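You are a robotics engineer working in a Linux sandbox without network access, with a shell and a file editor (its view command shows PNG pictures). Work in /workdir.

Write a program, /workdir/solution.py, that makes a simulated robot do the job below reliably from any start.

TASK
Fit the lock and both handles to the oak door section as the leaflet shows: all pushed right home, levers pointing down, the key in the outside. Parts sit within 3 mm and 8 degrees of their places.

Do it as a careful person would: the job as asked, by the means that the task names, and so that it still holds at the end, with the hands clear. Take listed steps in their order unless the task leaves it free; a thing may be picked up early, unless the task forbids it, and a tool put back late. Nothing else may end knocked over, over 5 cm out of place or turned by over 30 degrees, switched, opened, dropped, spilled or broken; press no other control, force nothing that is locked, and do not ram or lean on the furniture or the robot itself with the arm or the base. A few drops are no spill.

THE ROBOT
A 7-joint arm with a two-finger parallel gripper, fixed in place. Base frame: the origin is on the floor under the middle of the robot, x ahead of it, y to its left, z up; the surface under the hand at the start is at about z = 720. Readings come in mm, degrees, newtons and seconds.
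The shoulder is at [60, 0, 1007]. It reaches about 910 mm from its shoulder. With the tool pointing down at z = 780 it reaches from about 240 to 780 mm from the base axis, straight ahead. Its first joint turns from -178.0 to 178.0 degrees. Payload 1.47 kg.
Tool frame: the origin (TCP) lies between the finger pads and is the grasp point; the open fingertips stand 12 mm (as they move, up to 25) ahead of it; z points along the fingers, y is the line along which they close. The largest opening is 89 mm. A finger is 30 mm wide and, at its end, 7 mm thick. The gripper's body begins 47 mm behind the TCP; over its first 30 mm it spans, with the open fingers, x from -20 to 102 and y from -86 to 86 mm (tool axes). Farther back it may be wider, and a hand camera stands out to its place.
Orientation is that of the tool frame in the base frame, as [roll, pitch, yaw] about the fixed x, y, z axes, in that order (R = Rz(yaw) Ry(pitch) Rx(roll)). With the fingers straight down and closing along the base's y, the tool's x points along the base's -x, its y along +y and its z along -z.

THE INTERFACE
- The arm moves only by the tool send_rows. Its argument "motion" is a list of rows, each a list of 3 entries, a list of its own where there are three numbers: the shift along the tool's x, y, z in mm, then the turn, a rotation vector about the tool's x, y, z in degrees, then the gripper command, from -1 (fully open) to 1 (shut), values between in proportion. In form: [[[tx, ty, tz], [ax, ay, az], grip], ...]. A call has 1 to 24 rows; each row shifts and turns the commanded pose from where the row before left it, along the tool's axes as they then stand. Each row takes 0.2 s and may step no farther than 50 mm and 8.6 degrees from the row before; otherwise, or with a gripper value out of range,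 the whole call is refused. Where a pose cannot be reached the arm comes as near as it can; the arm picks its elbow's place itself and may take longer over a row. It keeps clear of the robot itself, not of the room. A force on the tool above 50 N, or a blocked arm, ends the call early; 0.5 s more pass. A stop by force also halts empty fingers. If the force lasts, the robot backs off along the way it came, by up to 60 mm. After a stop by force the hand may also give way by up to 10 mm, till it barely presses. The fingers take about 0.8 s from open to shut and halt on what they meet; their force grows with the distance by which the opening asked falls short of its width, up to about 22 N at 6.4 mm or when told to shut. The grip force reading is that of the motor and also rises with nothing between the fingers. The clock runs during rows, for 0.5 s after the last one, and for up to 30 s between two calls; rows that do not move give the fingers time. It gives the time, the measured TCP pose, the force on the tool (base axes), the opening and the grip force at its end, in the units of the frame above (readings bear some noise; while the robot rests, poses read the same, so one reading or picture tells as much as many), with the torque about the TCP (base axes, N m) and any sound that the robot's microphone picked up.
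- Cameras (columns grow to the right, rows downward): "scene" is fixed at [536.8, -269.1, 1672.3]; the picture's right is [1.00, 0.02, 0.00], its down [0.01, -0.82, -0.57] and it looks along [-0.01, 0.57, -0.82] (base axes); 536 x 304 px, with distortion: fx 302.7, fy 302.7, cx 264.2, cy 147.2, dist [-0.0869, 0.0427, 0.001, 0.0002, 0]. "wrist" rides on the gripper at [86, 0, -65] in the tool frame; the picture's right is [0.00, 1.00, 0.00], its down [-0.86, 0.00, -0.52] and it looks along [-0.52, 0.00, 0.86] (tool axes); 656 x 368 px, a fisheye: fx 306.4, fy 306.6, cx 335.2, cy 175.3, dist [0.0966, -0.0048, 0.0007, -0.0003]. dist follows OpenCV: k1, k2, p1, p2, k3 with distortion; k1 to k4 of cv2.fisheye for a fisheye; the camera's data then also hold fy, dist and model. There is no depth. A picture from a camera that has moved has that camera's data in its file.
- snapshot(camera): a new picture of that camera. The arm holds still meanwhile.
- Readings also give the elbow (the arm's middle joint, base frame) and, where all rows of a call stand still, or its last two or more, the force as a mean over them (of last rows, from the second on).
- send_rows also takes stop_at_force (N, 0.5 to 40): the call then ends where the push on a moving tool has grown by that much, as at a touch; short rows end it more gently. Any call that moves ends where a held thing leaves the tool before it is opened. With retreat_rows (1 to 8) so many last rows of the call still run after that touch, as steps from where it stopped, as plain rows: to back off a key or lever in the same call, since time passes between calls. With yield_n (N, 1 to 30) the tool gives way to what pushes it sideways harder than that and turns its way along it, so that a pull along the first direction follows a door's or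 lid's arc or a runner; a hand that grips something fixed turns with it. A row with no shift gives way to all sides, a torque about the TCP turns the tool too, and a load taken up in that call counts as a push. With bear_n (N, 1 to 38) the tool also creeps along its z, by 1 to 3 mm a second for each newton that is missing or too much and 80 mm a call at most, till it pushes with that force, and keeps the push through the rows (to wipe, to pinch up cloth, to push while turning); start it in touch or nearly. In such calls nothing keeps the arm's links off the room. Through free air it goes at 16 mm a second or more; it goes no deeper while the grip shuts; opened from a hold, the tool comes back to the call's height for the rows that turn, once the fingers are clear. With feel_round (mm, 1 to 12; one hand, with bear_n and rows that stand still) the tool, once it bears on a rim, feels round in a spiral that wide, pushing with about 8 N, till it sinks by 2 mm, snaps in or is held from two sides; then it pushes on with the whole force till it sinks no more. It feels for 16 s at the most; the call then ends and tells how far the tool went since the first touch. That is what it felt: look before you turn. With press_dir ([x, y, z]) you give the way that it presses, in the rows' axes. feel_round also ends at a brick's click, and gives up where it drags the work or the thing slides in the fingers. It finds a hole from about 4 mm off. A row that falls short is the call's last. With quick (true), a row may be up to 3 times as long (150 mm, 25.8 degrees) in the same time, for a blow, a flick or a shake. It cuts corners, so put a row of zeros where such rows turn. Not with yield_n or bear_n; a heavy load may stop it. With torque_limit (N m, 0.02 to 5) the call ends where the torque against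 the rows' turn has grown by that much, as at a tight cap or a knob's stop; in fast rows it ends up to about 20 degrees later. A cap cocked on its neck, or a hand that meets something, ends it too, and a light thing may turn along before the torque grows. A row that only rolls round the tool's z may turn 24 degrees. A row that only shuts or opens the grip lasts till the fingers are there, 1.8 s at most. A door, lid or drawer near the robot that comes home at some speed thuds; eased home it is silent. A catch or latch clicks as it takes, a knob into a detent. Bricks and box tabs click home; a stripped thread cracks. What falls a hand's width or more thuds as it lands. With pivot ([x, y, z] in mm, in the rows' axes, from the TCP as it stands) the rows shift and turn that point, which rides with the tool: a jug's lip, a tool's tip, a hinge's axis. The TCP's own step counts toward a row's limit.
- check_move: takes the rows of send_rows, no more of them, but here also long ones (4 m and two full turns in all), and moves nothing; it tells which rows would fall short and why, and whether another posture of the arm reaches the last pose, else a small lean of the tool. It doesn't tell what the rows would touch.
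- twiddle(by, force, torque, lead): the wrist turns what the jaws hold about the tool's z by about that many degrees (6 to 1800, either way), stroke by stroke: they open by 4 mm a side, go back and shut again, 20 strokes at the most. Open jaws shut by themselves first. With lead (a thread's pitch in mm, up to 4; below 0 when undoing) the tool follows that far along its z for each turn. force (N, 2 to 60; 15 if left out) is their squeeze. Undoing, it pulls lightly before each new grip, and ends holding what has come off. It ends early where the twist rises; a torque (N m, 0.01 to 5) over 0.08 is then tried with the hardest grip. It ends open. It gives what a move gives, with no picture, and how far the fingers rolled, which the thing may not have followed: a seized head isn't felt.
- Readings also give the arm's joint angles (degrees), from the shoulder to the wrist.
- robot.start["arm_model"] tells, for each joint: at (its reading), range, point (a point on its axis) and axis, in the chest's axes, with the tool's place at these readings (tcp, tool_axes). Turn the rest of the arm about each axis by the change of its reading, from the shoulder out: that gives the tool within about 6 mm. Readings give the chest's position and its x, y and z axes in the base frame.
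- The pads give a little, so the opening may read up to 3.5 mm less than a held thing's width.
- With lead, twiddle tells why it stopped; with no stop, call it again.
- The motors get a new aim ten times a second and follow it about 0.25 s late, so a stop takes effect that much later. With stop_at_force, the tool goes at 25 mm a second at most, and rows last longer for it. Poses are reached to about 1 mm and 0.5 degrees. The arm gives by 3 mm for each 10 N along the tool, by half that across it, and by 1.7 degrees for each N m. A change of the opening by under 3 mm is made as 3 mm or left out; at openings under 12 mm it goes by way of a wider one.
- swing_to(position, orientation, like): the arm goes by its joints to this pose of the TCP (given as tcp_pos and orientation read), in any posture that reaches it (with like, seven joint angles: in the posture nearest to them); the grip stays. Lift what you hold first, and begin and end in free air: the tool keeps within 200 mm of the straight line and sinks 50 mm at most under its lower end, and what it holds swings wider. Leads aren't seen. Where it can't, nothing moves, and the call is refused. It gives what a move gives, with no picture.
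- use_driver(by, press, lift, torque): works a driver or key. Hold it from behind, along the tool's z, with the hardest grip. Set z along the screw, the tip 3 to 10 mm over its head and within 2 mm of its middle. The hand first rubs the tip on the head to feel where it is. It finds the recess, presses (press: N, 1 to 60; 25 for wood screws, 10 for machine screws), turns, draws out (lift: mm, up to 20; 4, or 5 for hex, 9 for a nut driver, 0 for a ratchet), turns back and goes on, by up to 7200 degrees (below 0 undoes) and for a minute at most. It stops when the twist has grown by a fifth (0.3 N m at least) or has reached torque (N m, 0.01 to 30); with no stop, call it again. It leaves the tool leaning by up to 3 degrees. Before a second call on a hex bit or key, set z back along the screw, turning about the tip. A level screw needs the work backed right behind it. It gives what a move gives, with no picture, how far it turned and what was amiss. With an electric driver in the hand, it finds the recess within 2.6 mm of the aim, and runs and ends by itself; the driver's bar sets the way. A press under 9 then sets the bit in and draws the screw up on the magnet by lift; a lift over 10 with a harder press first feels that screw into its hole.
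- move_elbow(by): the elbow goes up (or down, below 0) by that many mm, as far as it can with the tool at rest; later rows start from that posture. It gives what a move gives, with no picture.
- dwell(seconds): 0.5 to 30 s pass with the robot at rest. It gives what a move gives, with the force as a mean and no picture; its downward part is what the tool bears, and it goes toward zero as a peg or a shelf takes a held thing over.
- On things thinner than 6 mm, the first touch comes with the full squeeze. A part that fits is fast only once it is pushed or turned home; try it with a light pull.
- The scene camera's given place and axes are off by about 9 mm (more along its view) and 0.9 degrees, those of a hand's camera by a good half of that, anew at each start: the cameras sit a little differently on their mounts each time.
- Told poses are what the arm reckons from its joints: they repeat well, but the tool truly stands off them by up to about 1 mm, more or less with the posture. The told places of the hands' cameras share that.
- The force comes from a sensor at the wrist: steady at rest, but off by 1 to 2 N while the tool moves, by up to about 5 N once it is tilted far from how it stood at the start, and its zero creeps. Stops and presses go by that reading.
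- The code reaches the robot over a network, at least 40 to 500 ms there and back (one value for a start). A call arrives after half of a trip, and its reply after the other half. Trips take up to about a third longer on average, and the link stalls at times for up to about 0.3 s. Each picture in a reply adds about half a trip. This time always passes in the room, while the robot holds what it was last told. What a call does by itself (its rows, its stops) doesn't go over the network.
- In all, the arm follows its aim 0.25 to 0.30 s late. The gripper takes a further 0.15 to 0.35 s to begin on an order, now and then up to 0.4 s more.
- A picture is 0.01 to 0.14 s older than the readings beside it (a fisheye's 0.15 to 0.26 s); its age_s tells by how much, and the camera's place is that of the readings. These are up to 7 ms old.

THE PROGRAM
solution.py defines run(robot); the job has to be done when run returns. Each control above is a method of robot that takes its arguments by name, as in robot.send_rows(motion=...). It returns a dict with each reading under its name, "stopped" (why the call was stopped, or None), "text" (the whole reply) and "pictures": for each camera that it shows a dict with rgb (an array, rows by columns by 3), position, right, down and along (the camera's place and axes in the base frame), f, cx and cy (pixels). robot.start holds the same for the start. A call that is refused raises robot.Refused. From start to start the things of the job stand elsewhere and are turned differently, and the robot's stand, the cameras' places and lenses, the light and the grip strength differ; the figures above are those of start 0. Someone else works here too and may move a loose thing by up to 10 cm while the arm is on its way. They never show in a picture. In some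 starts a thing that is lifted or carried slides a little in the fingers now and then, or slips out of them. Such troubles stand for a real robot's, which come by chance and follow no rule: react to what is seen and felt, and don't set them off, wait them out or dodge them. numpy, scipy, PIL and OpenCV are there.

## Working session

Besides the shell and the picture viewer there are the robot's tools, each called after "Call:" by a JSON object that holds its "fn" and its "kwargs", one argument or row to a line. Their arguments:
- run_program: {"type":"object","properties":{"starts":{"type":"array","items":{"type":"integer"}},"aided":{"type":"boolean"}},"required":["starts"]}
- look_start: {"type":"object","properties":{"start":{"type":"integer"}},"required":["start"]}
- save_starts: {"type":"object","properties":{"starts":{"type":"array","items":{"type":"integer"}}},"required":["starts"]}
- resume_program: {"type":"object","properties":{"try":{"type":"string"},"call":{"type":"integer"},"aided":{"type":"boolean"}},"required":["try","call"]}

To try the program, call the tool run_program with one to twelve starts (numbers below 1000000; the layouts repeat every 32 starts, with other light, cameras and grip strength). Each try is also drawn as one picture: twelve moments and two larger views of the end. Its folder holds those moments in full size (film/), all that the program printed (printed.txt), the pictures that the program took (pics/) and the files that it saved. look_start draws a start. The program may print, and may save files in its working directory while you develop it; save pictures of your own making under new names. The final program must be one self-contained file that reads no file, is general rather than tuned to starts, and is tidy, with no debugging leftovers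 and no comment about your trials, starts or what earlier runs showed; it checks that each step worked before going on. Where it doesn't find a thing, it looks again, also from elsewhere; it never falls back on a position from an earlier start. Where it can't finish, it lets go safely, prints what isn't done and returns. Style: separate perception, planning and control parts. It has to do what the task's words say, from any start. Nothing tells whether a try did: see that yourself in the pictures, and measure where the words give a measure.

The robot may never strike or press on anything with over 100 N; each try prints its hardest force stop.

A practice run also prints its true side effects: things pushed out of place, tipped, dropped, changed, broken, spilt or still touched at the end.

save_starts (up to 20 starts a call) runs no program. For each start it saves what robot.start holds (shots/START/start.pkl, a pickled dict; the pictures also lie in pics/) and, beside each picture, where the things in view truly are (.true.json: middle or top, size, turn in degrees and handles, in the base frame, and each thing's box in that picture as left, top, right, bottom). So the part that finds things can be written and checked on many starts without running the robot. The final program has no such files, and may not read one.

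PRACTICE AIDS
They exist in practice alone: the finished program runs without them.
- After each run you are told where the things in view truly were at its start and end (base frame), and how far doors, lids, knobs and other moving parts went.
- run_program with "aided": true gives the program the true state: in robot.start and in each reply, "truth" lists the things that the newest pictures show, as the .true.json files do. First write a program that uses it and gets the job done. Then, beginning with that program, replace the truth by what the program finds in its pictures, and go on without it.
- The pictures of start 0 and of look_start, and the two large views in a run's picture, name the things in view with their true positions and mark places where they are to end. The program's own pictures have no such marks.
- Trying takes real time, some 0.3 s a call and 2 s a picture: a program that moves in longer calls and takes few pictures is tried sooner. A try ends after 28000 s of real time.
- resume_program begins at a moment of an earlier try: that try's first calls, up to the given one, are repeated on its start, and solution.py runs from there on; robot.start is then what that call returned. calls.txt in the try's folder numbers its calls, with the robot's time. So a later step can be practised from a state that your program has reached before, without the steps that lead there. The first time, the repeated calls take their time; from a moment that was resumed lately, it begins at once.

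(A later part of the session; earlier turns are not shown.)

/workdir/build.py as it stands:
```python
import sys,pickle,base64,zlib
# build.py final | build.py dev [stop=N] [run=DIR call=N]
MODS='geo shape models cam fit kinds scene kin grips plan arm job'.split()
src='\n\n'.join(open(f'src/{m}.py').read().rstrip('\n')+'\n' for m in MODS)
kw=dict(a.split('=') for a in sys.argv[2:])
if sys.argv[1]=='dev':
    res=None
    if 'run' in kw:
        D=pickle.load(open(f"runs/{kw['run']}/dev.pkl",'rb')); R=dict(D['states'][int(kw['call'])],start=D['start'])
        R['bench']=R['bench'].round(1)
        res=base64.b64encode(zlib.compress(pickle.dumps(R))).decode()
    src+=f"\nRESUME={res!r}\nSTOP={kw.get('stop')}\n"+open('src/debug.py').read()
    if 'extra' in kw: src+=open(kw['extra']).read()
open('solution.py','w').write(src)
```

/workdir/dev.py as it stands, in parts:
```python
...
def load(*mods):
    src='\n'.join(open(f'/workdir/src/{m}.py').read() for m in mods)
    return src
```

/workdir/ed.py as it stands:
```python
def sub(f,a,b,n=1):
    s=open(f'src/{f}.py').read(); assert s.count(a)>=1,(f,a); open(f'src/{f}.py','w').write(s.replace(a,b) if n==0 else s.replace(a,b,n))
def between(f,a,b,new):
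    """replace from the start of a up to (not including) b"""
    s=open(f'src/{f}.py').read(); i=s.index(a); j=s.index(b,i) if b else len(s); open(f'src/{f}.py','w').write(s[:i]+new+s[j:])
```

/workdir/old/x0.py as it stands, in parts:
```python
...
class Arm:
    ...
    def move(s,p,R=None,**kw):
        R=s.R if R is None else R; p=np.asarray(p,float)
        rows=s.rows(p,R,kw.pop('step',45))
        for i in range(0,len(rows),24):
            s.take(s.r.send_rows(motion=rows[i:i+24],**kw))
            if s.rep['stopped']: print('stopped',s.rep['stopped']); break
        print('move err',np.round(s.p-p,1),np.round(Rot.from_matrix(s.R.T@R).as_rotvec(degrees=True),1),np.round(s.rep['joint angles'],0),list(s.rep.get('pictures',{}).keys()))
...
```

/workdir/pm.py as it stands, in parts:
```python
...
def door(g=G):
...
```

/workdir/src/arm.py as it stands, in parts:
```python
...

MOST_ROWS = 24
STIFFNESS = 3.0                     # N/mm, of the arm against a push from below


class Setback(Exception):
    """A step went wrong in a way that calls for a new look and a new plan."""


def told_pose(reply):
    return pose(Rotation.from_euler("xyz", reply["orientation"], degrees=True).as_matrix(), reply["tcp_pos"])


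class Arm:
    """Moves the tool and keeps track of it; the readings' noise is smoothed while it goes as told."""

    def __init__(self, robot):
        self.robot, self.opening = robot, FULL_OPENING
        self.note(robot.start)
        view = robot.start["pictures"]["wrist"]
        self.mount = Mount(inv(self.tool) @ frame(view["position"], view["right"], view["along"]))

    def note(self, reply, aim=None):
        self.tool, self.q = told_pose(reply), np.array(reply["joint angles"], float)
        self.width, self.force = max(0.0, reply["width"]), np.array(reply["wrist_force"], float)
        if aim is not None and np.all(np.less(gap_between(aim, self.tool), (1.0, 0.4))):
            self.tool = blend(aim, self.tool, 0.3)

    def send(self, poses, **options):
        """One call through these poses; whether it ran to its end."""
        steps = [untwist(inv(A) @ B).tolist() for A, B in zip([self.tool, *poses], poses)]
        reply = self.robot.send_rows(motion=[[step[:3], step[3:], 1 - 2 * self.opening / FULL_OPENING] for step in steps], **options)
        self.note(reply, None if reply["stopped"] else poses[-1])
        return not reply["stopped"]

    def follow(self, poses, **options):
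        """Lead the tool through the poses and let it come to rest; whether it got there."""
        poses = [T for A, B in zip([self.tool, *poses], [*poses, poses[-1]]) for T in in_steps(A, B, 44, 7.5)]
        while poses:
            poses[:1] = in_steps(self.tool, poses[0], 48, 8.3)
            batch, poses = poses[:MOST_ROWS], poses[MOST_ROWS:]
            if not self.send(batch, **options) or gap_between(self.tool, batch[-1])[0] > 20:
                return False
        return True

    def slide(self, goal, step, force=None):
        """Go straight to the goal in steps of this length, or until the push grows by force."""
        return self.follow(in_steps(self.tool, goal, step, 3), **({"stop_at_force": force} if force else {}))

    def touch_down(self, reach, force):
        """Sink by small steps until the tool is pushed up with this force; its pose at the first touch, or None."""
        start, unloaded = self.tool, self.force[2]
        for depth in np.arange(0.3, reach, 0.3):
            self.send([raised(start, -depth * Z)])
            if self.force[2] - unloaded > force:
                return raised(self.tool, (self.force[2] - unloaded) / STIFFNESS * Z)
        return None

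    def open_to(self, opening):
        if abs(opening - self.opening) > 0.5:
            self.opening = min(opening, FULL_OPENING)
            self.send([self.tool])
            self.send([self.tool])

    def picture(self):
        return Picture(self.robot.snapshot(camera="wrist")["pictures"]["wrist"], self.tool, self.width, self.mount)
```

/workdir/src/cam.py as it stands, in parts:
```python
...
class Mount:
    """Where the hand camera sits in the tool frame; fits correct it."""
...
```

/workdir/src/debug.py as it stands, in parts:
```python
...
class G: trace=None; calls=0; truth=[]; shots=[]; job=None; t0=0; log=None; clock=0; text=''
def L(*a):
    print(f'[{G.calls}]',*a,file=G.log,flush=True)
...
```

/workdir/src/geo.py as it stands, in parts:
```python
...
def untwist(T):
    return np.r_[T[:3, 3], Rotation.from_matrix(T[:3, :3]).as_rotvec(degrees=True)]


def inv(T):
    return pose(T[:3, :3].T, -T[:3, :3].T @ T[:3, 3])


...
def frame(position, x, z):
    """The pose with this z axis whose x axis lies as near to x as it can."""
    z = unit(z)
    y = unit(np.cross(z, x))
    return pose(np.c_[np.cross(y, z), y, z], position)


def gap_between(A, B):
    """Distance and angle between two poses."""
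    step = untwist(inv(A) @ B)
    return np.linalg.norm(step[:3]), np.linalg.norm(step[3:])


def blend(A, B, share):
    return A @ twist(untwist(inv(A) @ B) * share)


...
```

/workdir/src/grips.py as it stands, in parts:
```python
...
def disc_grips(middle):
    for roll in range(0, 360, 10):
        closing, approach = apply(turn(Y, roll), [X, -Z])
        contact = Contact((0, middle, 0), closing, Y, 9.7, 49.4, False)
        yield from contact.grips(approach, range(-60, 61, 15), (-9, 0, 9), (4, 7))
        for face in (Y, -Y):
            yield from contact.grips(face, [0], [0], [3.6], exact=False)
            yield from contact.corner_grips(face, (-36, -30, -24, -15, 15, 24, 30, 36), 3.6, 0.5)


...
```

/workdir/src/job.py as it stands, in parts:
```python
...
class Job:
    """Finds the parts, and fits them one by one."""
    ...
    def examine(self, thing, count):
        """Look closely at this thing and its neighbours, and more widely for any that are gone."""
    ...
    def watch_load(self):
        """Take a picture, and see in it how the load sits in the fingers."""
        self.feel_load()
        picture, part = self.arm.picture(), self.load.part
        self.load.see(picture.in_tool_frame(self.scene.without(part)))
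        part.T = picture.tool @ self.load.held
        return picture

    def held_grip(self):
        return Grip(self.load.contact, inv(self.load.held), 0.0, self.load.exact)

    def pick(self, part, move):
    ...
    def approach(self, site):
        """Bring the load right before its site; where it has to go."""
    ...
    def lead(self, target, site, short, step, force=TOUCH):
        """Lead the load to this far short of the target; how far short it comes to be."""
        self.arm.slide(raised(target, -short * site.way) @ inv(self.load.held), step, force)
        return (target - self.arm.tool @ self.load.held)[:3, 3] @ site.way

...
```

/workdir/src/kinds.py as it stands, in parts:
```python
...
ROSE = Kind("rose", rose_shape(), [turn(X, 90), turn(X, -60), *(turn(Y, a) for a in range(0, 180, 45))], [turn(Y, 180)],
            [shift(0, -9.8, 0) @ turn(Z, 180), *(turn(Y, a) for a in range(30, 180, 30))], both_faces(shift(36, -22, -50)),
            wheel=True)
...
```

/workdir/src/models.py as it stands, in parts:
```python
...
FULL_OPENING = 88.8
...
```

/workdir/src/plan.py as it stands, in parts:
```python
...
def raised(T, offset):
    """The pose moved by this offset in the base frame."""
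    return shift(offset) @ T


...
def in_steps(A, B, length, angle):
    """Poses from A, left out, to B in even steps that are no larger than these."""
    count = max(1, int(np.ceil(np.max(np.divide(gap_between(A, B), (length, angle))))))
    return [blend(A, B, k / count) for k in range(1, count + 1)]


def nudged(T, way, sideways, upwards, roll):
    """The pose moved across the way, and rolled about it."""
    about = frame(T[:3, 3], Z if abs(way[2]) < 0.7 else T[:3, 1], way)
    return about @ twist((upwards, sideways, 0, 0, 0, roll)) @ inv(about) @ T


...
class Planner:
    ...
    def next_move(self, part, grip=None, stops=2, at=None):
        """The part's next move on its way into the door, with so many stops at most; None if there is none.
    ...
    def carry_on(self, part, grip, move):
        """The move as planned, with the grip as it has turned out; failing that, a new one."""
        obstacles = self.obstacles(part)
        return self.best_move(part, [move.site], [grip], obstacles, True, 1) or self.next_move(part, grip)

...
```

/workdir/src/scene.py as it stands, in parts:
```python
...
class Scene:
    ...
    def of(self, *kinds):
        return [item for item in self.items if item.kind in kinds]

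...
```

View /workdir/start0/pics/000_scene.png

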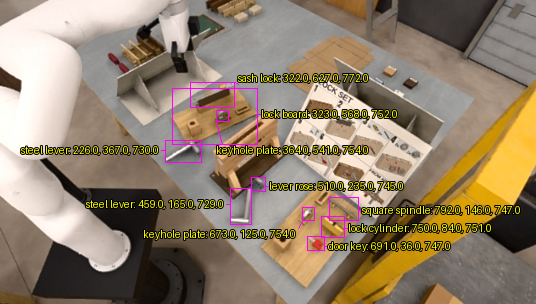

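View /workdir/start0/pics/000_wrist.png

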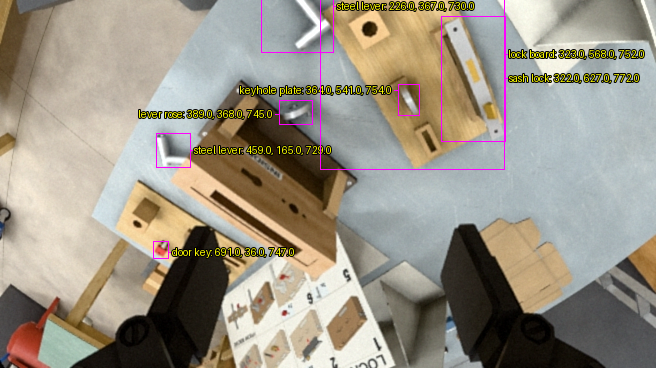

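```bash
cd /workdir && cat xraw.py x20.py x21.py ed.py; cat ov.py; cat lab.py | head -50; ls runs
```

```text
class Raw:
    def __init__(s,job): s.j=job; s.T=job.arm.tool.copy(); s.g=1-2*job.arm.opening/FULL_OPENING
    def to(s,T,n=1,rest=0,**k):
        P=[blend(s.T,T,i/n) for i in range(n+1)]+[T]*rest
        return s.path(P[1:],**k)
    def path(s,P,**k):
        P=[s.T]+list(P); T=P[-1]
        st=[untwist(inv(A)@B).tolist() for A,B in zip(P,P[1:])]
        s.rep=s.j.arm.robot.send_rows(motion=[[x[:3],x[3:],s.g] for x in st],**k); s.T=T
        D=s.j.scene.door.T[:3,:3]; s.F=np.array(s.rep['wrist_force'])@D; s.M=np.array(s.rep['ft_torque'])@D; s.told=told_pose(s.rep); s.e=(s.told-T)[:3,3]@D
        s.a=Rotation.from_matrix(s.told[:3,:3]@T[:3,:3].T).as_rotvec(degrees=True)@D
        return s.F

class Raw:
    def __init__(s,job): s.j=job; s.T=job.arm.tool.copy()
    def to(s,T,n=1,rest=0,**k):
        P=[blend(s.T,T,i/n) for i in range(n+1)]+[T]*rest
        st=[untwist(inv(A)@B).tolist() for A,B in zip(P,P[1:])]
        s.rep=s.j.arm.robot.send_rows(motion=[[x[:3],x[3:],1.0] for x in st],**k); s.T=T
        D=s.j.scene.door.T[:3,:3]; s.F=np.array(s.rep['wrist_force'])@D; s.M=np.array(s.rep['ft_torque'])@D; s.told=told_pose(s.rep); s.e=(s.told-T)[:3,3]@D
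        return s.F
def xrun(job):
    np.set_printoptions(precision=2)
    part=min(job.scene.of(ROSE),key=lambda p:np.linalg.norm(p.centre-(510,235,745)))
    job.examine(part,3); move=job.planner.next_move(part); job.pick(part,move); move=job.planner.carry_on(part,job.held_grip(),move); site=move.site
    job.sound(site); D=job.scene.door.T[:3,:3]
    job.arm.slide(raised(job.load.touch,1.5*Z),3); r=Raw(job); T0=r.T.copy(); L('A')
    for k in list(range(0,26))+list(range(25,10,-1)):
        r.to(raised(T0,-0.1*k*Z)); L(k,r.e,r.F,r.rep['joint angles'])
    L('rest'); 
    for k in range(3): r.to(r.T); L(r.e,r.F)
    L('with rest rows')
    for k in range(12,26,2): r.to(raised(T0,-0.1*k*Z),1,2); L(k,r.e,r.F)
    r.to(raised(T0,15*Z),4); job.arm.note(r.rep,r.T)
    aim=job.approach(site); r=Raw(job); H=inv(job.load.held)
    at=lambda x,z,short,roll=0: nudged(raised(aim,D@(x,0,z)-short*site.way),site.way,0,0,roll)@H
    r.to(at(0,0,15),8); r.to(at(0,-2.4,14)); F0=r.to(r.T,1,2); L('face',F0)
    for short in np.arange(13.5,9,-0.2):
        F=r.to(at(0,-2.4,short))-F0; L(f'{short:.1f}',r.e,F)
        if abs(F[1])>6: break
    deep=short-0.2; r.to(at(0,-2.4,14))
    for z in np.arange(-1.6,1.3,0.4):
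        row=[]
        for x in np.arange(-1.2,1.7,0.4):
            F0=r.to(at(x,z,13.8)); F=r.to(at(x,z,deep),2)-F0; row.append(f'{F[0]:4.1f},{F[1]:4.1f},{F[2]:4.1f}'); r.to(at(x,z,13.8))
        L(f'z{z:4.1f}',' | '.join(row),r.e)
    job.arm.note(r.rep,r.T); job.watch_load()
Job.run=xrun

class Raw:
    def __init__(s,job): s.j=job; s.T=job.arm.tool.copy(); s.g=1-2*job.arm.opening/FULL_OPENING
    def to(s,T,n=1,rest=0,**k):
        P=[blend(s.T,T,i/n) for i in range(n+1)]+[T]*rest
        return s.path(P[1:],**k)
    def path(s,P,**k):
        P=[s.T]+list(P); T=P[-1]
        st=[untwist(inv(A)@B).tolist() for A,B in zip(P,P[1:])]
        s.rep=s.j.arm.robot.send_rows(motion=[[x[:3],x[3:],s.g] for x in st],**k); s.T=T
        D=s.j.scene.door.T[:3,:3]; s.F=np.array(s.rep['wrist_force'])@D; s.M=np.array(s.rep['ft_torque'])@D; s.told=told_pose(s.rep); s.e=(s.told-T)[:3,3]@D
        s.a=Rotation.from_matrix(s.told[:3,:3]@T[:3,:3].T).as_rotvec(degrees=True)@D
        return s.F
def xrun(job):
    np.set_printoptions(precision=2); rng=np.random.default_rng(0); D=job.scene.door.T
    for side in (-1,1):
        T0=D@frame((36,side*110,-50),side*Y,-Z); job.go_to(T0); r=Raw(job); way=-side*D[:3,1]; R=D[:3,:3]
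        for name,n,rest,k in (('plain',3,0,{}),('rest',3,3,{}),('stop',5,1,dict(stop_at_force=6)),('fast',1,1,{})):
            E=[]
            for t in range(6):
                off=R@(rng.uniform(-1.5,1.5),0,rng.uniform(-1.5,1.5)); r.to(raised(T0,off),3); row=[np.r_[r.e,r.a]]
                for d in (3,6,9,12): r.to(raised(T0,off+d*way),n,rest,**k); row.append(np.r_[r.e,r.a])
                E.append(row)
            E=np.array(E); L(side,name,'mean',E[:,1:].mean((0,1)),'sd',E[:,1:].std((0,1)),'first sd',E[:,0].std(0)[:3],'step sd',np.diff(E[:,1:],axis=1).std((0,1))[:3])
            L('   x',' '.join(f'{v:.1f}' for v in E[:3,:,0].ravel()),' z',' '.join(f'{v:.1f}' for v in E[:3,:,2].ravel()))
        job.arm.note(r.rep,r.T)
    L(r.rep['text'])
Job.run=xrun
def sub(f,a,b,n=1):
    s=open(f'src/{f}.py').read(); assert s.count(a)>=1,(f,a); open(f'src/{f}.py','w').write(s.replace(a,b) if n==0 else s.replace(a,b,n))
def between(f,a,b,new):
    """replace from the start of a up to (not including) b"""
    s=open(f'src/{f}.py').read(); i=s.index(a); j=s.index(b,i) if b else len(s); open(f'src/{f}.py','w').write(s[:i]+new+s[j:])
from lab import *
from PIL import Image
kw_off=os.environ.get("OFF",0)
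ALLK=(DOOR,)+BOARDS+LEAFLETS+PARTS
def load_run(run):
    return pickle.load(open(f'runs/{run}/dev.pkl','rb'))
def shot(run,D,call,after=True):
    """picture at this call, scene as of the next picture (after) or before"""
    k=[s['call'] for s in D['shots']].index(call); s=D['shots'][k]
    st=D['shots'][k+1]['state'] if after and k+1<len(D['shots']) else s['state']
    sc=Scene()
    for kk,T,su,h in st['items']: i=Item(ALLK[kk],T); i.support=su; i.home=h; sc.items.append(i)
    sc.door=sc.items[0] if sc.items else None
    f=sorted(glob.glob(f'runs/{run}/pics/*_wrist.png'),key=lambda n:int(os.path.basename(n).split('_')[0])); f=f[len(f)-len(D['shots'])+k-int(kw_off):]
    p=Picture(dict(s,rgb=np.array(Image.open(f[0]).convert('RGB'))),s['T'],s['width'],Mount(st['mount']))
    part=None
    if s['held']:
        h=D['shots'][k+1]['held'] if after and k+1<len(D['shots']) and D['shots'][k+1]['held'] else s['held']
        part=sc.items[h[0]]; part.T=s['T']@h[1]
    return p,sc,part,s
if __name__=='__main__':
    run=sys.argv[1]; D=load_run(run); kw=dict(a.split('=') for a in sys.argv[2:] if '=' in a); ims=[]
    for c in [int(a) for a in sys.argv[2:] if '=' not in a]:
        p,sc,part,s=shot(run,D,c,kw.get('after','1')=='1')
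        crop=eval(kw.get('crop','None'))
        ims.append(draw(p,[] if 'plain' in kw else sc.items,float(kw.get('scale',1)),crop,label=c))
    n=int(kw.get('cols',2)); ims+=[0*ims[0]]*(-len(ims)%n)
    cv2.imwrite('ov.png',np.vstack([np.hstack(ims[i:i+n]) for i in range(0,len(ims),n)]))
def scene_at(D,call):
    st=D['states'][call]; sc=Scene(); sc.bench=st['bench']
    for kk,T,su,h in st['items']: i=Item(ALLK[kk],T); i.support=su; i.home=h; sc.items.append(i)
    sc.door=sc.items[0]; sc.put_up_walls()
    return sc,Planner(Kinematics(D['start']),Mount(st['mount']),sc),st
from dev import *
import time
from mont import mont
MODS=['geo','shape','models','cam','fit','kinds','scene','kin','grips','plan']
exec(load(*MODS))
np.set_printoptions(suppress=True,linewidth=170,precision=2)
NOMINAL=twist([86.2,0,-64.3,-24.38,-24.35,87.6])
def pictures(run,mount=None):
    S=pickle.load(open(f'runs/{run}/shots.pkl','rb')); m=Mount(NOMINAL.copy() if mount is None else mount)
    return [Picture(s,s['T'],s['width'],m) for s in S],S
def draw(p,things,scale=2,crop=None,others=(),label=''):
    im=cv2.resize(np.ascontiguousarray(p.rgb[:,:,::-1]),None,fx=scale,fy=scale,interpolation=cv2.INTER_CUBIC)
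    for t in things:
        e=Edges(p,t,list(things)+list(others),2)
        if not len(e.points): continue
        w,tr=e.misses(1.0)
        for o,k in zip(e.origin,tr):
            cv2.circle(im,tuple((((o+0.5)*scale-0.5)*16).astype(int)),16,(0,255,0) if k>0.35 else (0,0,255),-1,cv2.LINE_AA,4)
    if crop is not None: im=np.ascontiguousarray(im[int(max(0,crop[1])*scale):int(crop[3]*scale),int(max(0,crop[0])*scale):int(crop[2]*scale)])
    if label and im.size: cv2.putText(im,str(label),(4,16),0,0.55,(0,255,255),2)
    return im
def truths(S):
    seen={}
    for s in S:
        for t in s.get('truth') or []: seen[(t['name'],tuple(t['centre']))]=t
    return list(seen.values())

NAMES={'lock':'sash lock','cylinder':'lock cylinder','spindle':'square spindle','keyhole plate':'keyhole plate','rose':'lever rose','lever':'steel lever','key':'door key'}
def err(item,TR):
    return min([np.linalg.norm(item.centre-x['centre']) for x in TR if x['name']==NAMES.get(item.kind.name,item.kind.name)] or [-1])
ALL={k.name+str(i):k for i,k in enumerate((DOOR,)+BOARDS+LEAFLETS+PARTS)}
def dump(sc,mount,f): pickle.dump(([( [n for n in ALL if ALL[n] is i.kind][0],i.T,i.support) for i in sc.items],sc.bench,mount.T),open(f,'wb'))
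def undump(f):
    it,b,M=pickle.load(open(f,'rb')); sc=Scene(); sc.bench=b
    for n,T,s in it: i=Item(ALL[n],T); i.support=s; sc.items.append(i)
    sc.door=sc.items[0]; sc.put_up_walls(); return sc,M

KIN=Kinematics(pickle.load(open('/workdir/shots/0/start.pkl','rb')))
002_start1
004_start0
005_start0
006_start0
007_start0
008_start0
009_start0
010_start0
011_start0
012_start0
013_start0
014_start0
015_start1
016_start3
017_start3
018_start3
019_start3
020_start0
020_start1
020_start11
020_start2
020_start21
020_start23
020_start25
020_start5
021_start0
022_start0
023_start0
024_start0
025_start0
026_start0
```

```bash
cd /workdir && grep -v "reg \|confirm\|held\|touch" runs/024_start0/log.txt | awk -F'[][]' '$2>=456' | head -150 | cut -c1-170
```

```text
[456]  inspect 2 lock0 0.67 -0.1(0.7) cylind0 0.64 0.0(-0.1) spindl0 0.46 0.2(0.0) keyhol1 0.53 -0.2(0.2) PROUD [] LOST [] 1s
[456] == rose at [-42. -90.  26.] clock 1036 cpu 36 wall 484
[464]  review 3 lever 0.44 d1.7/0 rose 0.43 d1.2/10 1s
[464]  plan HOME0 c2.3 take 25/36 0.3 leave 0/-80 1.6 sh3 2s
[477]  picked F [ 0.3 -0.4 -1.3]
[477]  carry HOME0 c1.4 take - leave 0/-80 1.4 sh2
[501]   aim [-0.   0.8 -0.5]
[502]   lead 38.0 -> 38.9 F [ 0.2 -0.5 -1. ] off [-0.   0.8 -0.5]
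[503]   aim [-0.2 -0.  -0.5]
[505]   lead 26.0 -> 24.8 F [ 0.1 -0.7 -1. ] off [-0.2 -0.  -0.5]
[506]   lead 2.0 -> 10.8 F [ 0.3 -1.  -0.9] off [-0.2 -0.  -0.5]
[510]   lead 2.0 -> 11.1 F [ 0.2 -1.5 -1.1] off [-0.2 -0.  -0.5]
[514]   lead 2.0 -> 11.7 F [ 0.1 -1.4 -1. ] off [-0.2 -0.  -0.5]
[518]   lead 2.2 -> 11.5 F [ 0.4 -1.5 -1.2] off [-0.2 -0.  -0.5]
[522]   lead 2.0 -> 11.6 F [ 0.4 -1.8 -0.9] off [-0.2 -0.  -0.5]
[526]   lead 2.0 -> 11.5 F [ 0.1 -1.6 -0.9] off [-0.2 -0.  -0.5]
[530]   lead 2.0 -> 11.4 F [ 0.4 -1.7 -0.8] off [-0.2 -0.  -0.5]
[534]   lead 2.0 -> 11.5 F [ 0.4 -2.  -1. ] off [-0.2 -0.  -0.5]
[538]   lead 2.0 -> 11.8 F [ 0.1 -1.8 -0.9] off [-0.2 -0.  -0.5]
[542]   lead 2.0 -> 11.6 F [-0.1 -1.8 -1.1] off [-0.2 -0.  -0.5]
[546]   lead 2.0 -> 11.6 F [-0.1 -1.6 -1. ] off [-0.2 -0.  -0.5]
[550]   lead 2.0 -> 10.3 F [-0.4 -1.1 -1.7] off [ 0.5 -0.  -0.5]
[554]   lead 2.0 -> 11.0 F [ 0.1 -1.3 -1.4] off [ 0.1 -0.  -0.9]
[558]   lead 2.0 -> 11.1 F [ 0.9 -1.4 -0.8] off [-1.3 -0.  -0.9]
[562]   lead 2.0 -> 11.4 F [ 0.6 -1.1 -1.3] off [-0.7 -0.  -0.8]
[566]   lead 2.0 -> 11.6 F [ 0.3 -1.7 -0.9] off [-0.  -0.  -0.1]
[569] SETBACK the rose does not go in
[577] == rose at [-34.  90.  28.] clock 1251 cpu 43 wall 686
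[585]  review 3 lever 0.27 d3.0/11 rose 0.53 d3.5/3 1s
[585]  plan HOME1 c2.2 take 12/149 0.2 leave 10/92 1.6 sh3 2s
[598]  picked F [ 0.5 -0.4 -1.7]
[598]  carry HOME1 c1.7 take - leave 10/93 1.7 sh3
[619]   aim [ 0.1 -0.5 -0.1]
[621]   aim [ 0.1 -0.  -0.1]
[624]   lead 3.0 -> 12.4 F [-0.1  0.3 -1.6] off [ 0.1 -0.  -0.1]
[628]   lead 3.0 -> 11.6 F [-0.4  0.5 -1.8] off [ 0.1 -0.  -0.1]
[632]   lead 3.0 -> 12.2 F [-0.   0.3 -2. ] off [ 0.1 -0.  -0.1]
[636]   lead 3.0 -> 12.7 F [-0.1  0.1 -1.8] off [ 0.1 -0.  -0.1]
[640]   lead 3.1 -> 12.5 F [-0.1  0.5 -1.4] off [ 0.1 -0.  -0.1]
[644]   lead 3.1 -> 12.6 F [-0.1 -0.  -1.8] off [ 0.1 -0.  -0.1]
[648]   lead 3.2 -> 12.7 F [-0.1  0.1 -1.6] off [ 0.1 -0.  -0.1]
[652]   lead 3.2 -> 12.6 F [-0.2  0.2 -1.8] off [ 0.1 -0.  -0.1]
[656]   lead 3.1 -> 12.6 F [-0.2  0.4 -1.6] off [ 0.1 -0.  -0.1]
[660]   lead 3.2 -> 12.6 F [-0.4  0.3 -2.1] off [ 0.1 -0.  -0.1]
[664]   lead 3.1 -> 12.9 F [-0.3  0.4 -1.9] off [ 0.1 -0.  -0.1]
[668]   lead 3.1 -> 11.8 F [-0.1  0.4 -1.7] off [-0.6 -0.  -0.1]
[672]   lead 3.0 -> 10.6 F [-0.6 -0.9 -2.1] off [ 0.8 -0.  -0.1]
[676]   lead 3.0 -> 12.7 F [-0.5  0.5 -1.7] off [ 0.1 -0.   0.6]
[680]   lead 3.2 -> 11.5 F [-0.   0.7 -1.6] off [ 0.1 -0.  -0.8]
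[683]   lead 14.4 -> 13.5 F [-0.4 -0.7 -2.1] off [ 0.1 -0.  -0.1]
[684]   lead 3.0 -> 11.6 F [-0.5  0.2 -1.7] off [ 0.1 -0.  -0.1]
[687] SETBACK the rose does not go in
[695] == rose at [-148.  360.   24.] clock 1457 cpu 50 wall 859
[695]  route None 0s
[700]  review 2 rose 0.41 d1.6/3 0s
[700]  plan HOME0 c1.6 take 2/-7 0.0 leave 0/-80 1.6 sh3 3s
[713]  picked F [ 0.1 -0.5 -2.1]
[713]  carry HOME0 c2.1 take - leave 1/-80 2.1 sh4
[734]   aim [-0.2  0.4 -0.5]
[735]   lead 38.0 -> 37.2 F [-0.1 -0.6 -2. ] off [-0.2  0.4 -0.5]
[736]   aim [ 0.1  0.2 -0.5]
[739]   lead 4.0 -> 12.1 F [ 0.1 -1.6 -1.8] off [ 0.1  0.2 -0.5]
[743]   lead 4.0 -> 12.2 F [-0.1 -1.4 -1.6] off [ 0.1  0.2 -0.5]
[747]   lead 4.0 -> 12.3 F [ 0.1 -1.8 -1.6] off [ 0.1  0.2 -0.5]
[751]   lead 4.0 -> 12.1 F [-0.1 -1.7 -1.5] off [ 0.1  0.2 -0.5]
[755]   lead 4.0 -> 11.6 F [-0.1 -1.1 -1.8] off [ 0.1  0.2 -0.5]
[759]   lead 4.0 -> 12.2 F [-0.1 -1.3 -1.5] off [ 0.1  0.2 -0.5]
[763]   lead 4.0 -> 11.8 F [-0.1 -1.3 -1.8] off [ 0.1  0.2 -0.5]
[767]   lead 4.0 -> 12.3 F [ 0.1 -1.4 -1.5] off [ 0.1  0.2 -0.5]
[771]   lead 4.0 -> 11.6 F [-0.3 -1.3 -2. ] off [ 0.1  0.2 -0.5]
[775]   lead 4.0 -> 12.1 F [ 0.1 -1.6 -1.7] off [ 0.1  0.2 -0.5]
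[779]   lead 4.0 -> 12.0 F [-0.2 -1.2 -1.8] off [ 0.1  0.2 -0.5]
[783]   lead 4.0 -> 11.0 F [-0.7 -1.1 -2.7] off [ 0.8  0.2 -0.5]
[787]   lead 4.0 -> 10.9 F [-0.6 -1.5 -1.8] off [ 0.4  0.2 -0.9]
[791]   lead 4.0 -> 11.5 F [ 0.2 -1.1 -1.9] off [-1.   0.2 -0.9]
[795]   lead 4.0 -> 12.2 F [-0.1 -1.2 -1.7] off [-0.3  0.2 -0.2]
[799]   lead 4.0 -> 11.0 F [-0.1 -1.3 -1.9] off [-0.3  0.2 -1.6]
[802] SETBACK the rose does not go in
[810] == rose at [  11. -150.   25.] clock 1657 cpu 57 wall 1074
[818]  review 3 lever 0.44 d0.4/0 rose 0.43 d4.9/13 1s
[825]  review 6 leafle 0.73 d1.0/1 key 0.67 d4.5/1 lever 0.49 d1.6/0 rose 0.40 d0.1/0 3s
[825]  found cylind 0.66 [ -23. -328.   31.] 1s
[825] SETBACK something is not where it was
[825] == rose at [-148.  359.   24.] clock 1701 cpu 63 wall 1109
[835]  review 3 lock b 0.67 d1.6/0 rose 0.44 d2.1/2 1s
[835]  plan HOME0 c1.6 take 1/-7 0.0 leave 0/-80 1.6 sh3 3s
[849]  picked F [-0.1  0.1 -2.1]
[849]  carry HOME0 c1.2 take - leave 1/-80 1.2 sh2
[873]   aim [-0.   0.4 -0.9]
[875]   aim [ 0.2 -0.2 -0.9]
[876]   lead 38.0 -> 37.1 F [-0.1  0.2 -2. ] off [ 0.2 -0.2 -0.9]
[878]   lead 2.0 -> 1.4 F [-0.7 -0.6 -3.9] off [ 0.2 -0.2 -0.9]
[883]  push rose 10
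[895]  inspect 2 lock0 0.65 -0.4(0.7) keyhol0 0.61 -3.2(-3.5) spindl0 0.51 -0.2(0.0) rose0 0.69 0.5(0.9) PROUD ['keyhole plate'] LOST [] 1s
[895]  push keyhole plate 12
[907]  inspect 2 lock0 0.66 -0.4(0.7) keyhol0 0.55 -0.2(0.0) cylind0 0.57 -0.1(-0.1) spindl0 0.50 -0.1(0.0) rose0 0.69 0.5(0.9) PROUD [] LOST [] 1s
[907] == rose at [   9. -155.   25.] clock 1863 cpu 69 wall 1258
[916]  review 3 lever 0.40 d0.5/0 rose 0.40 d0.3/1 cylind 0.71 d1.5/0 1s
[916]  plan HOME1 c1.6 take 2/-2 0.0 leave 0/92 1.6 sh3 3s
[929]  picked F [-0.3  0.3 -1.9]
[929]  carry HOME1 c1.7 take - leave 1/92 1.7 sh3
[950]   aim [ 0.  -0.1 -0.6]
[952]   aim [ 0.1 -0.4 -0.5]
[955]   lead 3.0 -> 12.0 F [ 0.1  1.8 -1. ] off [ 0.1 -0.4 -0.5]
[959]   lead 3.0 -> 12.9 F [ 0.3  1.7 -1.3] off [ 0.3 -0.4  0. ]
[963]   lead 3.5 -> 11.0 F [ 0.3 -0.1 -4. ] off [ 0.3 -0.4  0. ]
[964]   lead 13.5 -> 15.4 F [ 0.1  0.6 -1.3] off [ 0.3 -0.4  0. ]
[966]   lead 15.4 -> 14.1 F [ 0.1  0.6 -1.3] off [ 0.4 -0.4 -0.5]
[968]   lead 3.0 -> 3.1 F [-0.   0.4 -0.9] off [ 0.4 -0.4 -0.5]
[975]  push rose 10
[987]  inspect 2 lock0 0.66 -0.1(0.7) cylind0 0.64 -0.2(-0.1) spindl0 0.49 -0.2(0.0) rose1 0.58 -0.2(-0.6) keyhol1 0.55 -0.0(0.2) PROUD [] LOST [] 1s
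[987] == lever at [-129. -103.    9.] clock 2002 cpu 75 wall 1392
[995]  review 3 lever 0.45 d0.7/0 1s
[995]  plan st[-175. -280.  123.] c7.2 take 38/-113 1.1 leave 52/-62 0.0 sh0 1s
[1002]  review 2 cylind 0.54 d1.1/0 0s
[1015]  picked F [-0.4  0.5 -1.5]
[1015]  carry st[-175. -280.  122.] c1.4 take - leave 52/-62 0.1 sh0
[1018]   aim [ 0.3 -0.4  0.7]
[1020]   aim [ 0.1 -0.5  0.3]
[1024]   lead -1.5 -> 1.0 F [-0.1  1.3  2.1] off [ 0.1 -0.5  0.3]
[1028] == lever at [-147. -286.   71.] clock 2109 cpu 78 wall 1475
[1036]  review 3 key 0.71 d3.5/0 lever 0.50 d1.2/1 cylind 0.56 d1.0/0 1s
[1036]  plan HOME0 c0.0 take 0/29 0.0 leave 0/-77 0.0 sh0 1s
[1049]  picked F [-0.5  0.4 -1.8]
[1049]  carry HOME0 c0.0 take - leave 1/-77 0.0 sh0
[1049]  route None 0s
[1049] SETBACK there is no free way
[1056] == lever at [-154.  203.    9.] clock 2176 cpu 80 wall 1533
[1064]  review 3 lock b 0.62 d1.8/0 lever 0.46 d3.1/11 1s
[1064]  plan st[-165. -259.  123.] c6.9 take 28/-24 0.1 leave 59/-92 0.8 sh0 1s
[1072]  review 2 lever 0.38 d1.0/1 cylind 0.54 d0.7/0 0s
[1086]  picked F [-0.5  0.2 -1.9]
[1086]  carry st[-164. -259.  122.] c2.6 take - leave 59/-92 0.8 sh0
[1089]   aim [-0.4 -0.1  0.3]
[1091]   aim [-0.8  0.4 -0. ]
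[1095]   lead -1.5 -> 1.3 F [ 0.7  0.7 -0.1] off [-0.8  0.4 -0. ]
[1099] == lever at [-142. -278.   71.] clock 2295 cpu 84 wall 1626
[1108]  review 3 key 0.72 d1.1/0 lever 0.38 d0.8/1 lever 0.58 d1.5/0 cylind 0.56 d1.2/0 1s
[1108]  plan HOME0 c0.0 take 0/0 0.0 leave 0/-77 0.0 sh0 1s
[1122]  picked F [-0.5  0.5 -1.6]
[1122]  carry HOME0 c0.0 take - leave 1/-77 0.0 sh0
[1122]  route None 0s
[1122] SETBACK there is no free way
[1129] == lever at [-137. -146.   62.] clock 2366 cpu 87 wall 1685
[1137]  review 3 lever 0.37 d0.6/0 1s
[1137]  plan HOME0 c0.0 take 0/-2 0.0 leave 0/-77 0.0 sh0 1s
[1150]  picked F [-0.5  0.6 -1.9]
[1150]  carry HOME0 c0.0 take - leave 0/-77 0.0 sh0
[1150]  route None 0s
[1150] SETBACK there is no free way
```

```bash
cd /workdir && cp -r src bak/src_ctx5 && cat > e2.py <<'EOF'
from ed import *
between('arm','MOST_ROWS = 24','class Setback','MOST_ROWS = 24\n\n\n')
between('arm','class Arm:','    def open_to','''class Arm:
    """Moves the tool and keeps track of it: tool is where it is, goal where the motors were last told to take it."""

    def __init__(self, robot):
        self.robot, self.opening = robot, FULL_OPENING
        self.note(robot.start)
        view = robot.start["pictures"]["wrist"]
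        self.mount = Mount(inv(self.tool) @ frame(view["position"], view["right"], view["along"]))

    def note(self, reply, goal=None):
        self.tool, self.q = told_pose(reply), np.array(reply["joint angles"], float)
        self.width, self.force = max(0.0, reply["width"]), np.array(reply["wrist_force"], float)
        followed = goal is not None and np.all(np.less(gap_between(goal, self.tool), (1.0, 0.4)))
        self.goal = blend(goal, self.tool, 0.3) if followed else self.tool

    def rows(self, poses):
        steps = [untwist(inv(A) @ B).tolist() for A, B in zip([self.goal, *poses], poses)]
        return [[step[:3], step[3:], 1 - 2 * self.opening / FULL_OPENING] for step in steps]

    def send(self, poses, **options):
        """One call through these poses; whether it ran to its end."""
        reply = self.robot.send_rows(motion=self.rows(poses), **options)
        self.note(reply, None if reply["stopped"] else poses[-1])
        return not reply["stopped"]

    def follow(self, poses, **options):
        """Lead the tool through the poses and let it come to rest; whether it got there."""
        poses = [T for A, B in zip([self.goal, *poses], [*poses, poses[-1]]) for T in in_steps(A, B, 44, 7.5)]
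        while poses:
            poses[:1] = in_steps(self.goal, poses[0], 48, 8.3)
            batch, poses = poses[:MOST_ROWS], poses[MOST_ROWS:]
            if not self.send(batch, **options) or gap_between(self.tool, batch[-1])[0] > 20:
                return False
        return True

    def slide(self, goal, step, force=None):
        """Go straight to the goal in steps of this length, or until the push grows by force."""
        return self.follow(in_steps(self.goal, goal, step, 3), **({"stop_at_force": force} if force else {}))

    def touch_down(self, reach, force):
        """Sink by small steps until the tool is pushed up with this force; its pose then, or None."""
        start, unloaded = self.goal, self.force[2]
        for depth in np.arange(0.3, reach, 0.3):
            self.send([raised(start, -depth * Z)])
            if self.force[2] - unloaded > force:
                return self.tool
        return None

    def feel_in(self, way, width, force):
        """Bear on a rim along the way, feel round for the hole, and push on into it."""
        self.note(self.robot.send_rows(motion=self.rows([self.goal] * 2), bear_n=force, feel_round=width,
                                       press_dir=(way @ self.tool[:3, :3]).tolist()))

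''')
sub('arm','''            self.send([self.tool])
            self.send([self.tool])''','''            self.send([self.goal])
            self.send([self.goal])''')
sub('grips','(-9, 0, 9), (4, 7))','(-11.5, -9, 0, 9, 11.5), (4, 7))')
EOF
python3 e2.py
cat > x22.py <<'EOF'

def xrun(job):
    np.set_printoptions(precision=2)
    part=min(job.scene.of(ROSE),key=lambda p:np.linalg.norm(p.centre-(510,235,745)))
    job.examine(part,3); move=job.planner.next_move(part); job.pick(part,move); move=job.planner.carry_on(part,job.held_grip(),move); site=move.site
    D=job.scene.door.T[:3,:3]; aim=job.approach(site); arm=job.arm
    L('held',untwist(job.load.held))
    for (x,z,roll,w) in ((0,0,0,2),(1,0,0,2),(0,1,0,2),(-1,-1,0,3),(0,0,2,2),(0,0,-2,2),(0,0,4,2),(0,0,-4,2),(0,0,0,2)):
        T=nudged(raised(aim,D@(x,0,z)),site.way,0,0,roll)
        job.lead(T,site,20,3,None); job.lead(T,site,13.5,1,None); t=G.clock
        arm.feel_in(site.way,w,10)
        L((x,z,roll,w),'at',(arm.tool@job.load.held-aim)[:3,3]@D,'F',arm.force@D,f'{G.clock-t:.1f}s',G.text.split('\n')[:3])
        arm.slide(raised(arm.tool,((aim-arm.tool@job.load.held)[:3,3]@site.way-18)*site.way),1.5); job.watch_load()
    L(G.text)
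Job.run=xrun
EOF
export OMP_NUM_THREADS=1; python3 build.py dev run=024_start0 call=456 extra=x22.py
```

```text
(no output)
```

Call:
{"fn": "resume_program", "kwargs": {
  "try": "runs/024_start0",
  "call": 456,
  "aided": true
}}

```text
start 0: the program ran to its end; ended at 1278 s after 90 calls; force stops 0; side effects: lockset rose out is still touched; picture: runs/027_start0/film.png
truly, at the start (base frame, mm): sash lock middle [322.0, 627.0, 772.0], turned -58.0 degrees; square spindle middle [792.0, 146.0, 747.0], turned -42.0 degrees; lock cylinder middle [750.0, 84.0, 751.0], turned -42.0 degrees; lever rose middle [389.0, 368.0, 745.0], turned -162.0 degrees; keyhole plate middle [364.0, 541.0, 754.0], turned -58.0 degrees; steel lever middle [226.0, 367.0, 730.0], turned 128.0 degrees; lever rose middle [510.0, 235.0, 745.0], turned 64.0 degrees; keyhole plate middle [673.0, 125.0, 754.0], turned -42.0 degrees; steel lever middle [459.0, 165.0, 729.0], turned -4.0 degrees; door key middle [691.0, 36.0, 747.0], turned -42.0 degrees; lock board middle [323.0, 568.0, 752.0], turned -58.0 degrees
truly, at the end (base frame, mm): sash lock middle [478.0, 329.0, 879.0], turned -45.0 degrees; square spindle middle [503.0, 355.0, 860.0], turned -46.0 degrees; lock cylinder middle [451.0, 302.0, 860.0], turned -45.0 degrees; steel lever middle [226.0, 366.0, 730.0], turned 128.0 degrees; lever rose middle [525.0, 332.0, 859.0], turned -43.0 degrees; keyhole plate middle [472.0, 281.0, 859.0], turned -46.0 degrees; steel lever middle [459.0, 165.0, 729.0], turned -4.0 degrees; door key middle [691.0, 36.0, 747.0], turned -42.0 degrees; leaflet middle [823.0, 335.0, 853.0], turned -45.0 degrees; cylinder board middle [694.0, 81.0, 752.0],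 turned -42.0 degrees; lock board middle [323.0, 568.0, 752.0], turned -58.0 degrees
```

```bash
cd /workdir && grep -v "reg \|confirm" runs/027_start0/log.txt | cut -c1-520
```

```text
[464]  review 3 lever 0.43 d1.8/0 rose 0.41 d1.3/12 1s
[464]  plan HOME0 c2.5 take 23/35 1.0 leave 0/-80 0.9 sh1 3s
[475]  held 0.51 w49.5 [ 0.12 -0.25  0.45  0.24 -0.   -0.12] err [ 0.41 -0.06 -0.21] 
[477]  held 0.46 w49.5 [-0.03  0.32  0.24  0.13  0.   -0.01] err [-0.47 -0.86  0.45] 
[477]  picked F [ 0.3 -0.3 -1.4]
[477]  carry HOME0 c0.9 take - leave 1/-80 0.9 sh0
[480]  held 0.46 w49.5 [-0.01  0.14  0.13  0.13 -0.   -0.05] err [0.11 0.54 0.2 ] 
[496]   touch 0.6 4.00 4.5/-0.9 2.9/-0.9 3.1/-1.0 3.1/-0.9 3.1/-0.8 2.1/-0.9 1.6/-0.9 1.7/-1.0 1.0/-1.1 0.8/-1.0 0.9/-1.1 0.7/-1.0 0.1/-1.2 0.0/-0.8 0.1/1.5
[499]  held 0.59 w49.5 [ 0.03 -0.04  0.05  0.17  0.    0.06] err [ 0.61  0.42 -0.15] 
[499]   aim [ 0.15  0.47 -0.79]
[501]  held 0.57 w49.5 [0.01 0.05 0.06 0.07 0.   0.21] err [-0.67  0.6  -0.11] 
[501]   aim [-0.14  0.23 -0.84]
[501] held [-17.06   0.14  15.75   0.68   0.73  90.09]
[504] (0, 0, 0, 2) at [ 0.08  1.32 -1.16] F [ 0.3  -8.06 -3.  ] 19.1s ['clock: 1143.3', 'tcp_pos: [529.2, 326.8, 873.9]', 'orientation: [-177.3, 0.8, -44.7]']
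[506]  held 0.61 w49.5 [-0.01 -0.19 -0.75  1.65 -0.01 -0.14] err [ 0.02  1.26 -0.52] SLID
[508]   lead 13.5 -> 14.5 F [ 0.28 -0.57 -1.1 ] off [ 0.86  0.23 -0.84]
[509]    stop: row 2: it sank and bears again, or is held from two sides; the commanded pose is now the measured one F [ 1.2 -1.2 -0.9] []
[509] (1, 0, 0, 2) at [ 0.03  1.63 -0.42] F [ 0.  -1.7 -0.9] 5.0s ['clock: 1156.1', 'tcp_pos: [529.1, 327.3, 873.8]', 'orientation: [-178.8, 1.1, -45.0]']
[511]  held 0.58 w49.5 [ 0.02 -0.19  0.14  0.07  0.    0.06] err [-0.96  1.3  -0.83] 
[514]    stop: row 2: it sank and bears again, or is held from two sides; the commanded pose is now the measured one F [ 1.6 -1.4 -1.1] []
[514] (0, 1, 0, 2) at [ 0.1   1.16 -0.76] F [ 0.14 -2.12 -1.1 ] 8.3s ['clock: 1172.2', 'tcp_pos: [529.4, 327.2, 873.6]', 'orientation: [-179.0, 1.1, -45.0]']
[516]  held 0.58 w49.5 [-0.01 -0.12  0.1  -0.18 -0.    0.01] err [-0.01  1.57 -1.36] 
[519]    stop: row 2: it sank and bears again, or is held from two sides; the commanded pose is now the measured one F [ 1.3 -1.9 -0.7] []
[519] (-1, -1, 0, 3) at [ 0.32  1.51 -0.9 ] F [-0.42 -2.26 -0.7 ] 4.7s ['clock: 1184.6', 'tcp_pos: [529.3, 327.7, 873.5]', 'orientation: [-179.3, 1.3, -45.0]']
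[521]  held 0.60 w49.5 [ 0.01 -0.14  0.04 -0.22  0.    0.01] err [ 0.11  1.3  -0.99] 
[524]    stop: row 2: it sank and bears again, or is held from two sides; the commanded pose is now the measured one F [ 2.  -1.4 -0.8] []
[524] (0, 0, 2, 2) at [ 0.12  1.2  -1.16] F [ 0.43 -2.4  -0.8 ] 5.7s ['clock: 1197.9', 'tcp_pos: [529.3, 327.5, 873.3]', 'orientation: [-179.5, 1.2, -45.0]']
[526]  held 0.57 w49.5 [ 0.   -0.16  0.01 -0.1  -0.   -0.01] err [-0.3   2.15 -1.76] 
[529]    stop: row 2: it sank and bears again, or is held from two sides; the commanded pose is now the measured one F [ 1.5 -0.9 -1. ] []
[529] (0, 0, -2, 2) at [-0.05  1.21 -0.95] F [ 0.43 -1.7  -1.  ] 5.8s ['clock: 1211.1', 'tcp_pos: [529.1, 327.5, 873.5]', 'orientation: [-179.6, 1.3, -45.0]']
[531]  held 0.57 w49.5 [ 0.01 -0.12  0.04  0.09 -0.    0.02] err [-0.4   2.16 -1.44] 
[534]    stop: row 2: it sank and bears again, or is held from two sides; the commanded pose is now the measured one F [ 0.7 -0.6 -0.8] []
[534] (0, 0, 4, 2) at [ 0.21 -3.56  0.51] F [ 0.07 -0.92 -0.8 ] 7.6s ['clock: 1226.4', 'tcp_pos: [532.8, 324.5, 874.9]', 'orientation: [179.3, 1.6, -45.2]']
[536]  held 0.59 w49.5 [ 0.03 -1.13  0.74  4.87  0.    0.01] err [-0.46  1.17 -0.68] SLID
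[537]   lead 20.0 -> 20.9 F [ 0.14 -0.42 -1.2 ] off [-0.14  0.23 -0.84]
[539]    stop: row 2: it sank and bears again, or is held from two sides; the commanded pose is now the measured one F [ 0.7 -1.8 -0.2] []
[539] (0, 0, -4, 2) at [-0.02 -6.83 -4.12] F [-0.77 -1.77 -0.2 ] 16.4s ['clock: 1250.0', 'tcp_pos: [534.7, 321.8, 869.8]', 'orientation: [-179.5, 5.9, -45.3]']
[541]  held 0.63 w49.5 [ -0.01  -3.18  -1.91 -13.26   0.05   0.08] err [-0.02  0.49 -0.49] SLID
[544] (0, 0, 0, 2) at [ 0.07 -5.91 -0.24] F [-10.53  -3.63   4.6 ] 17.7s ['clock: 1275.0', 'tcp_pos: [530.7, 326.8, 873.8]', 'orientation: [178.6, -3.9, -44.7]']
[546]  held 0.60 w50.0 [ 0.19  1.34 -0.05  1.3   0.14 -0.18] err [ 0.3   1.03 -0.72] SLID
[546] clock: 1277.7
tcp_pos: [534.9, 323.9, 872.6]
orientation: [178.3, -3.8, -44.1]
wrist_force: [-8.3, -4.1, 3.3]
ft_torque: [-0.05, 0.3, 0.19]
width: 50.0
finger_force: 21.6
joint angles: [50.3, 27.1, -17.2, 97.9, 4.4, 57.1, 76.5]
elbow: [186.0, 126.9, 1244.9]
joints allow a turn about the tool's z of: [130.0, -270.0]
chest position: [-0.4, -0.0, 1006.7]
chest axes: [[1.0, 0.0, 0.0003], [0.0, 1.0, 0.0001], [-0.0003, -0.0001, 1.0]]
[546] END clock 1278 cpu 9 wall 269
```

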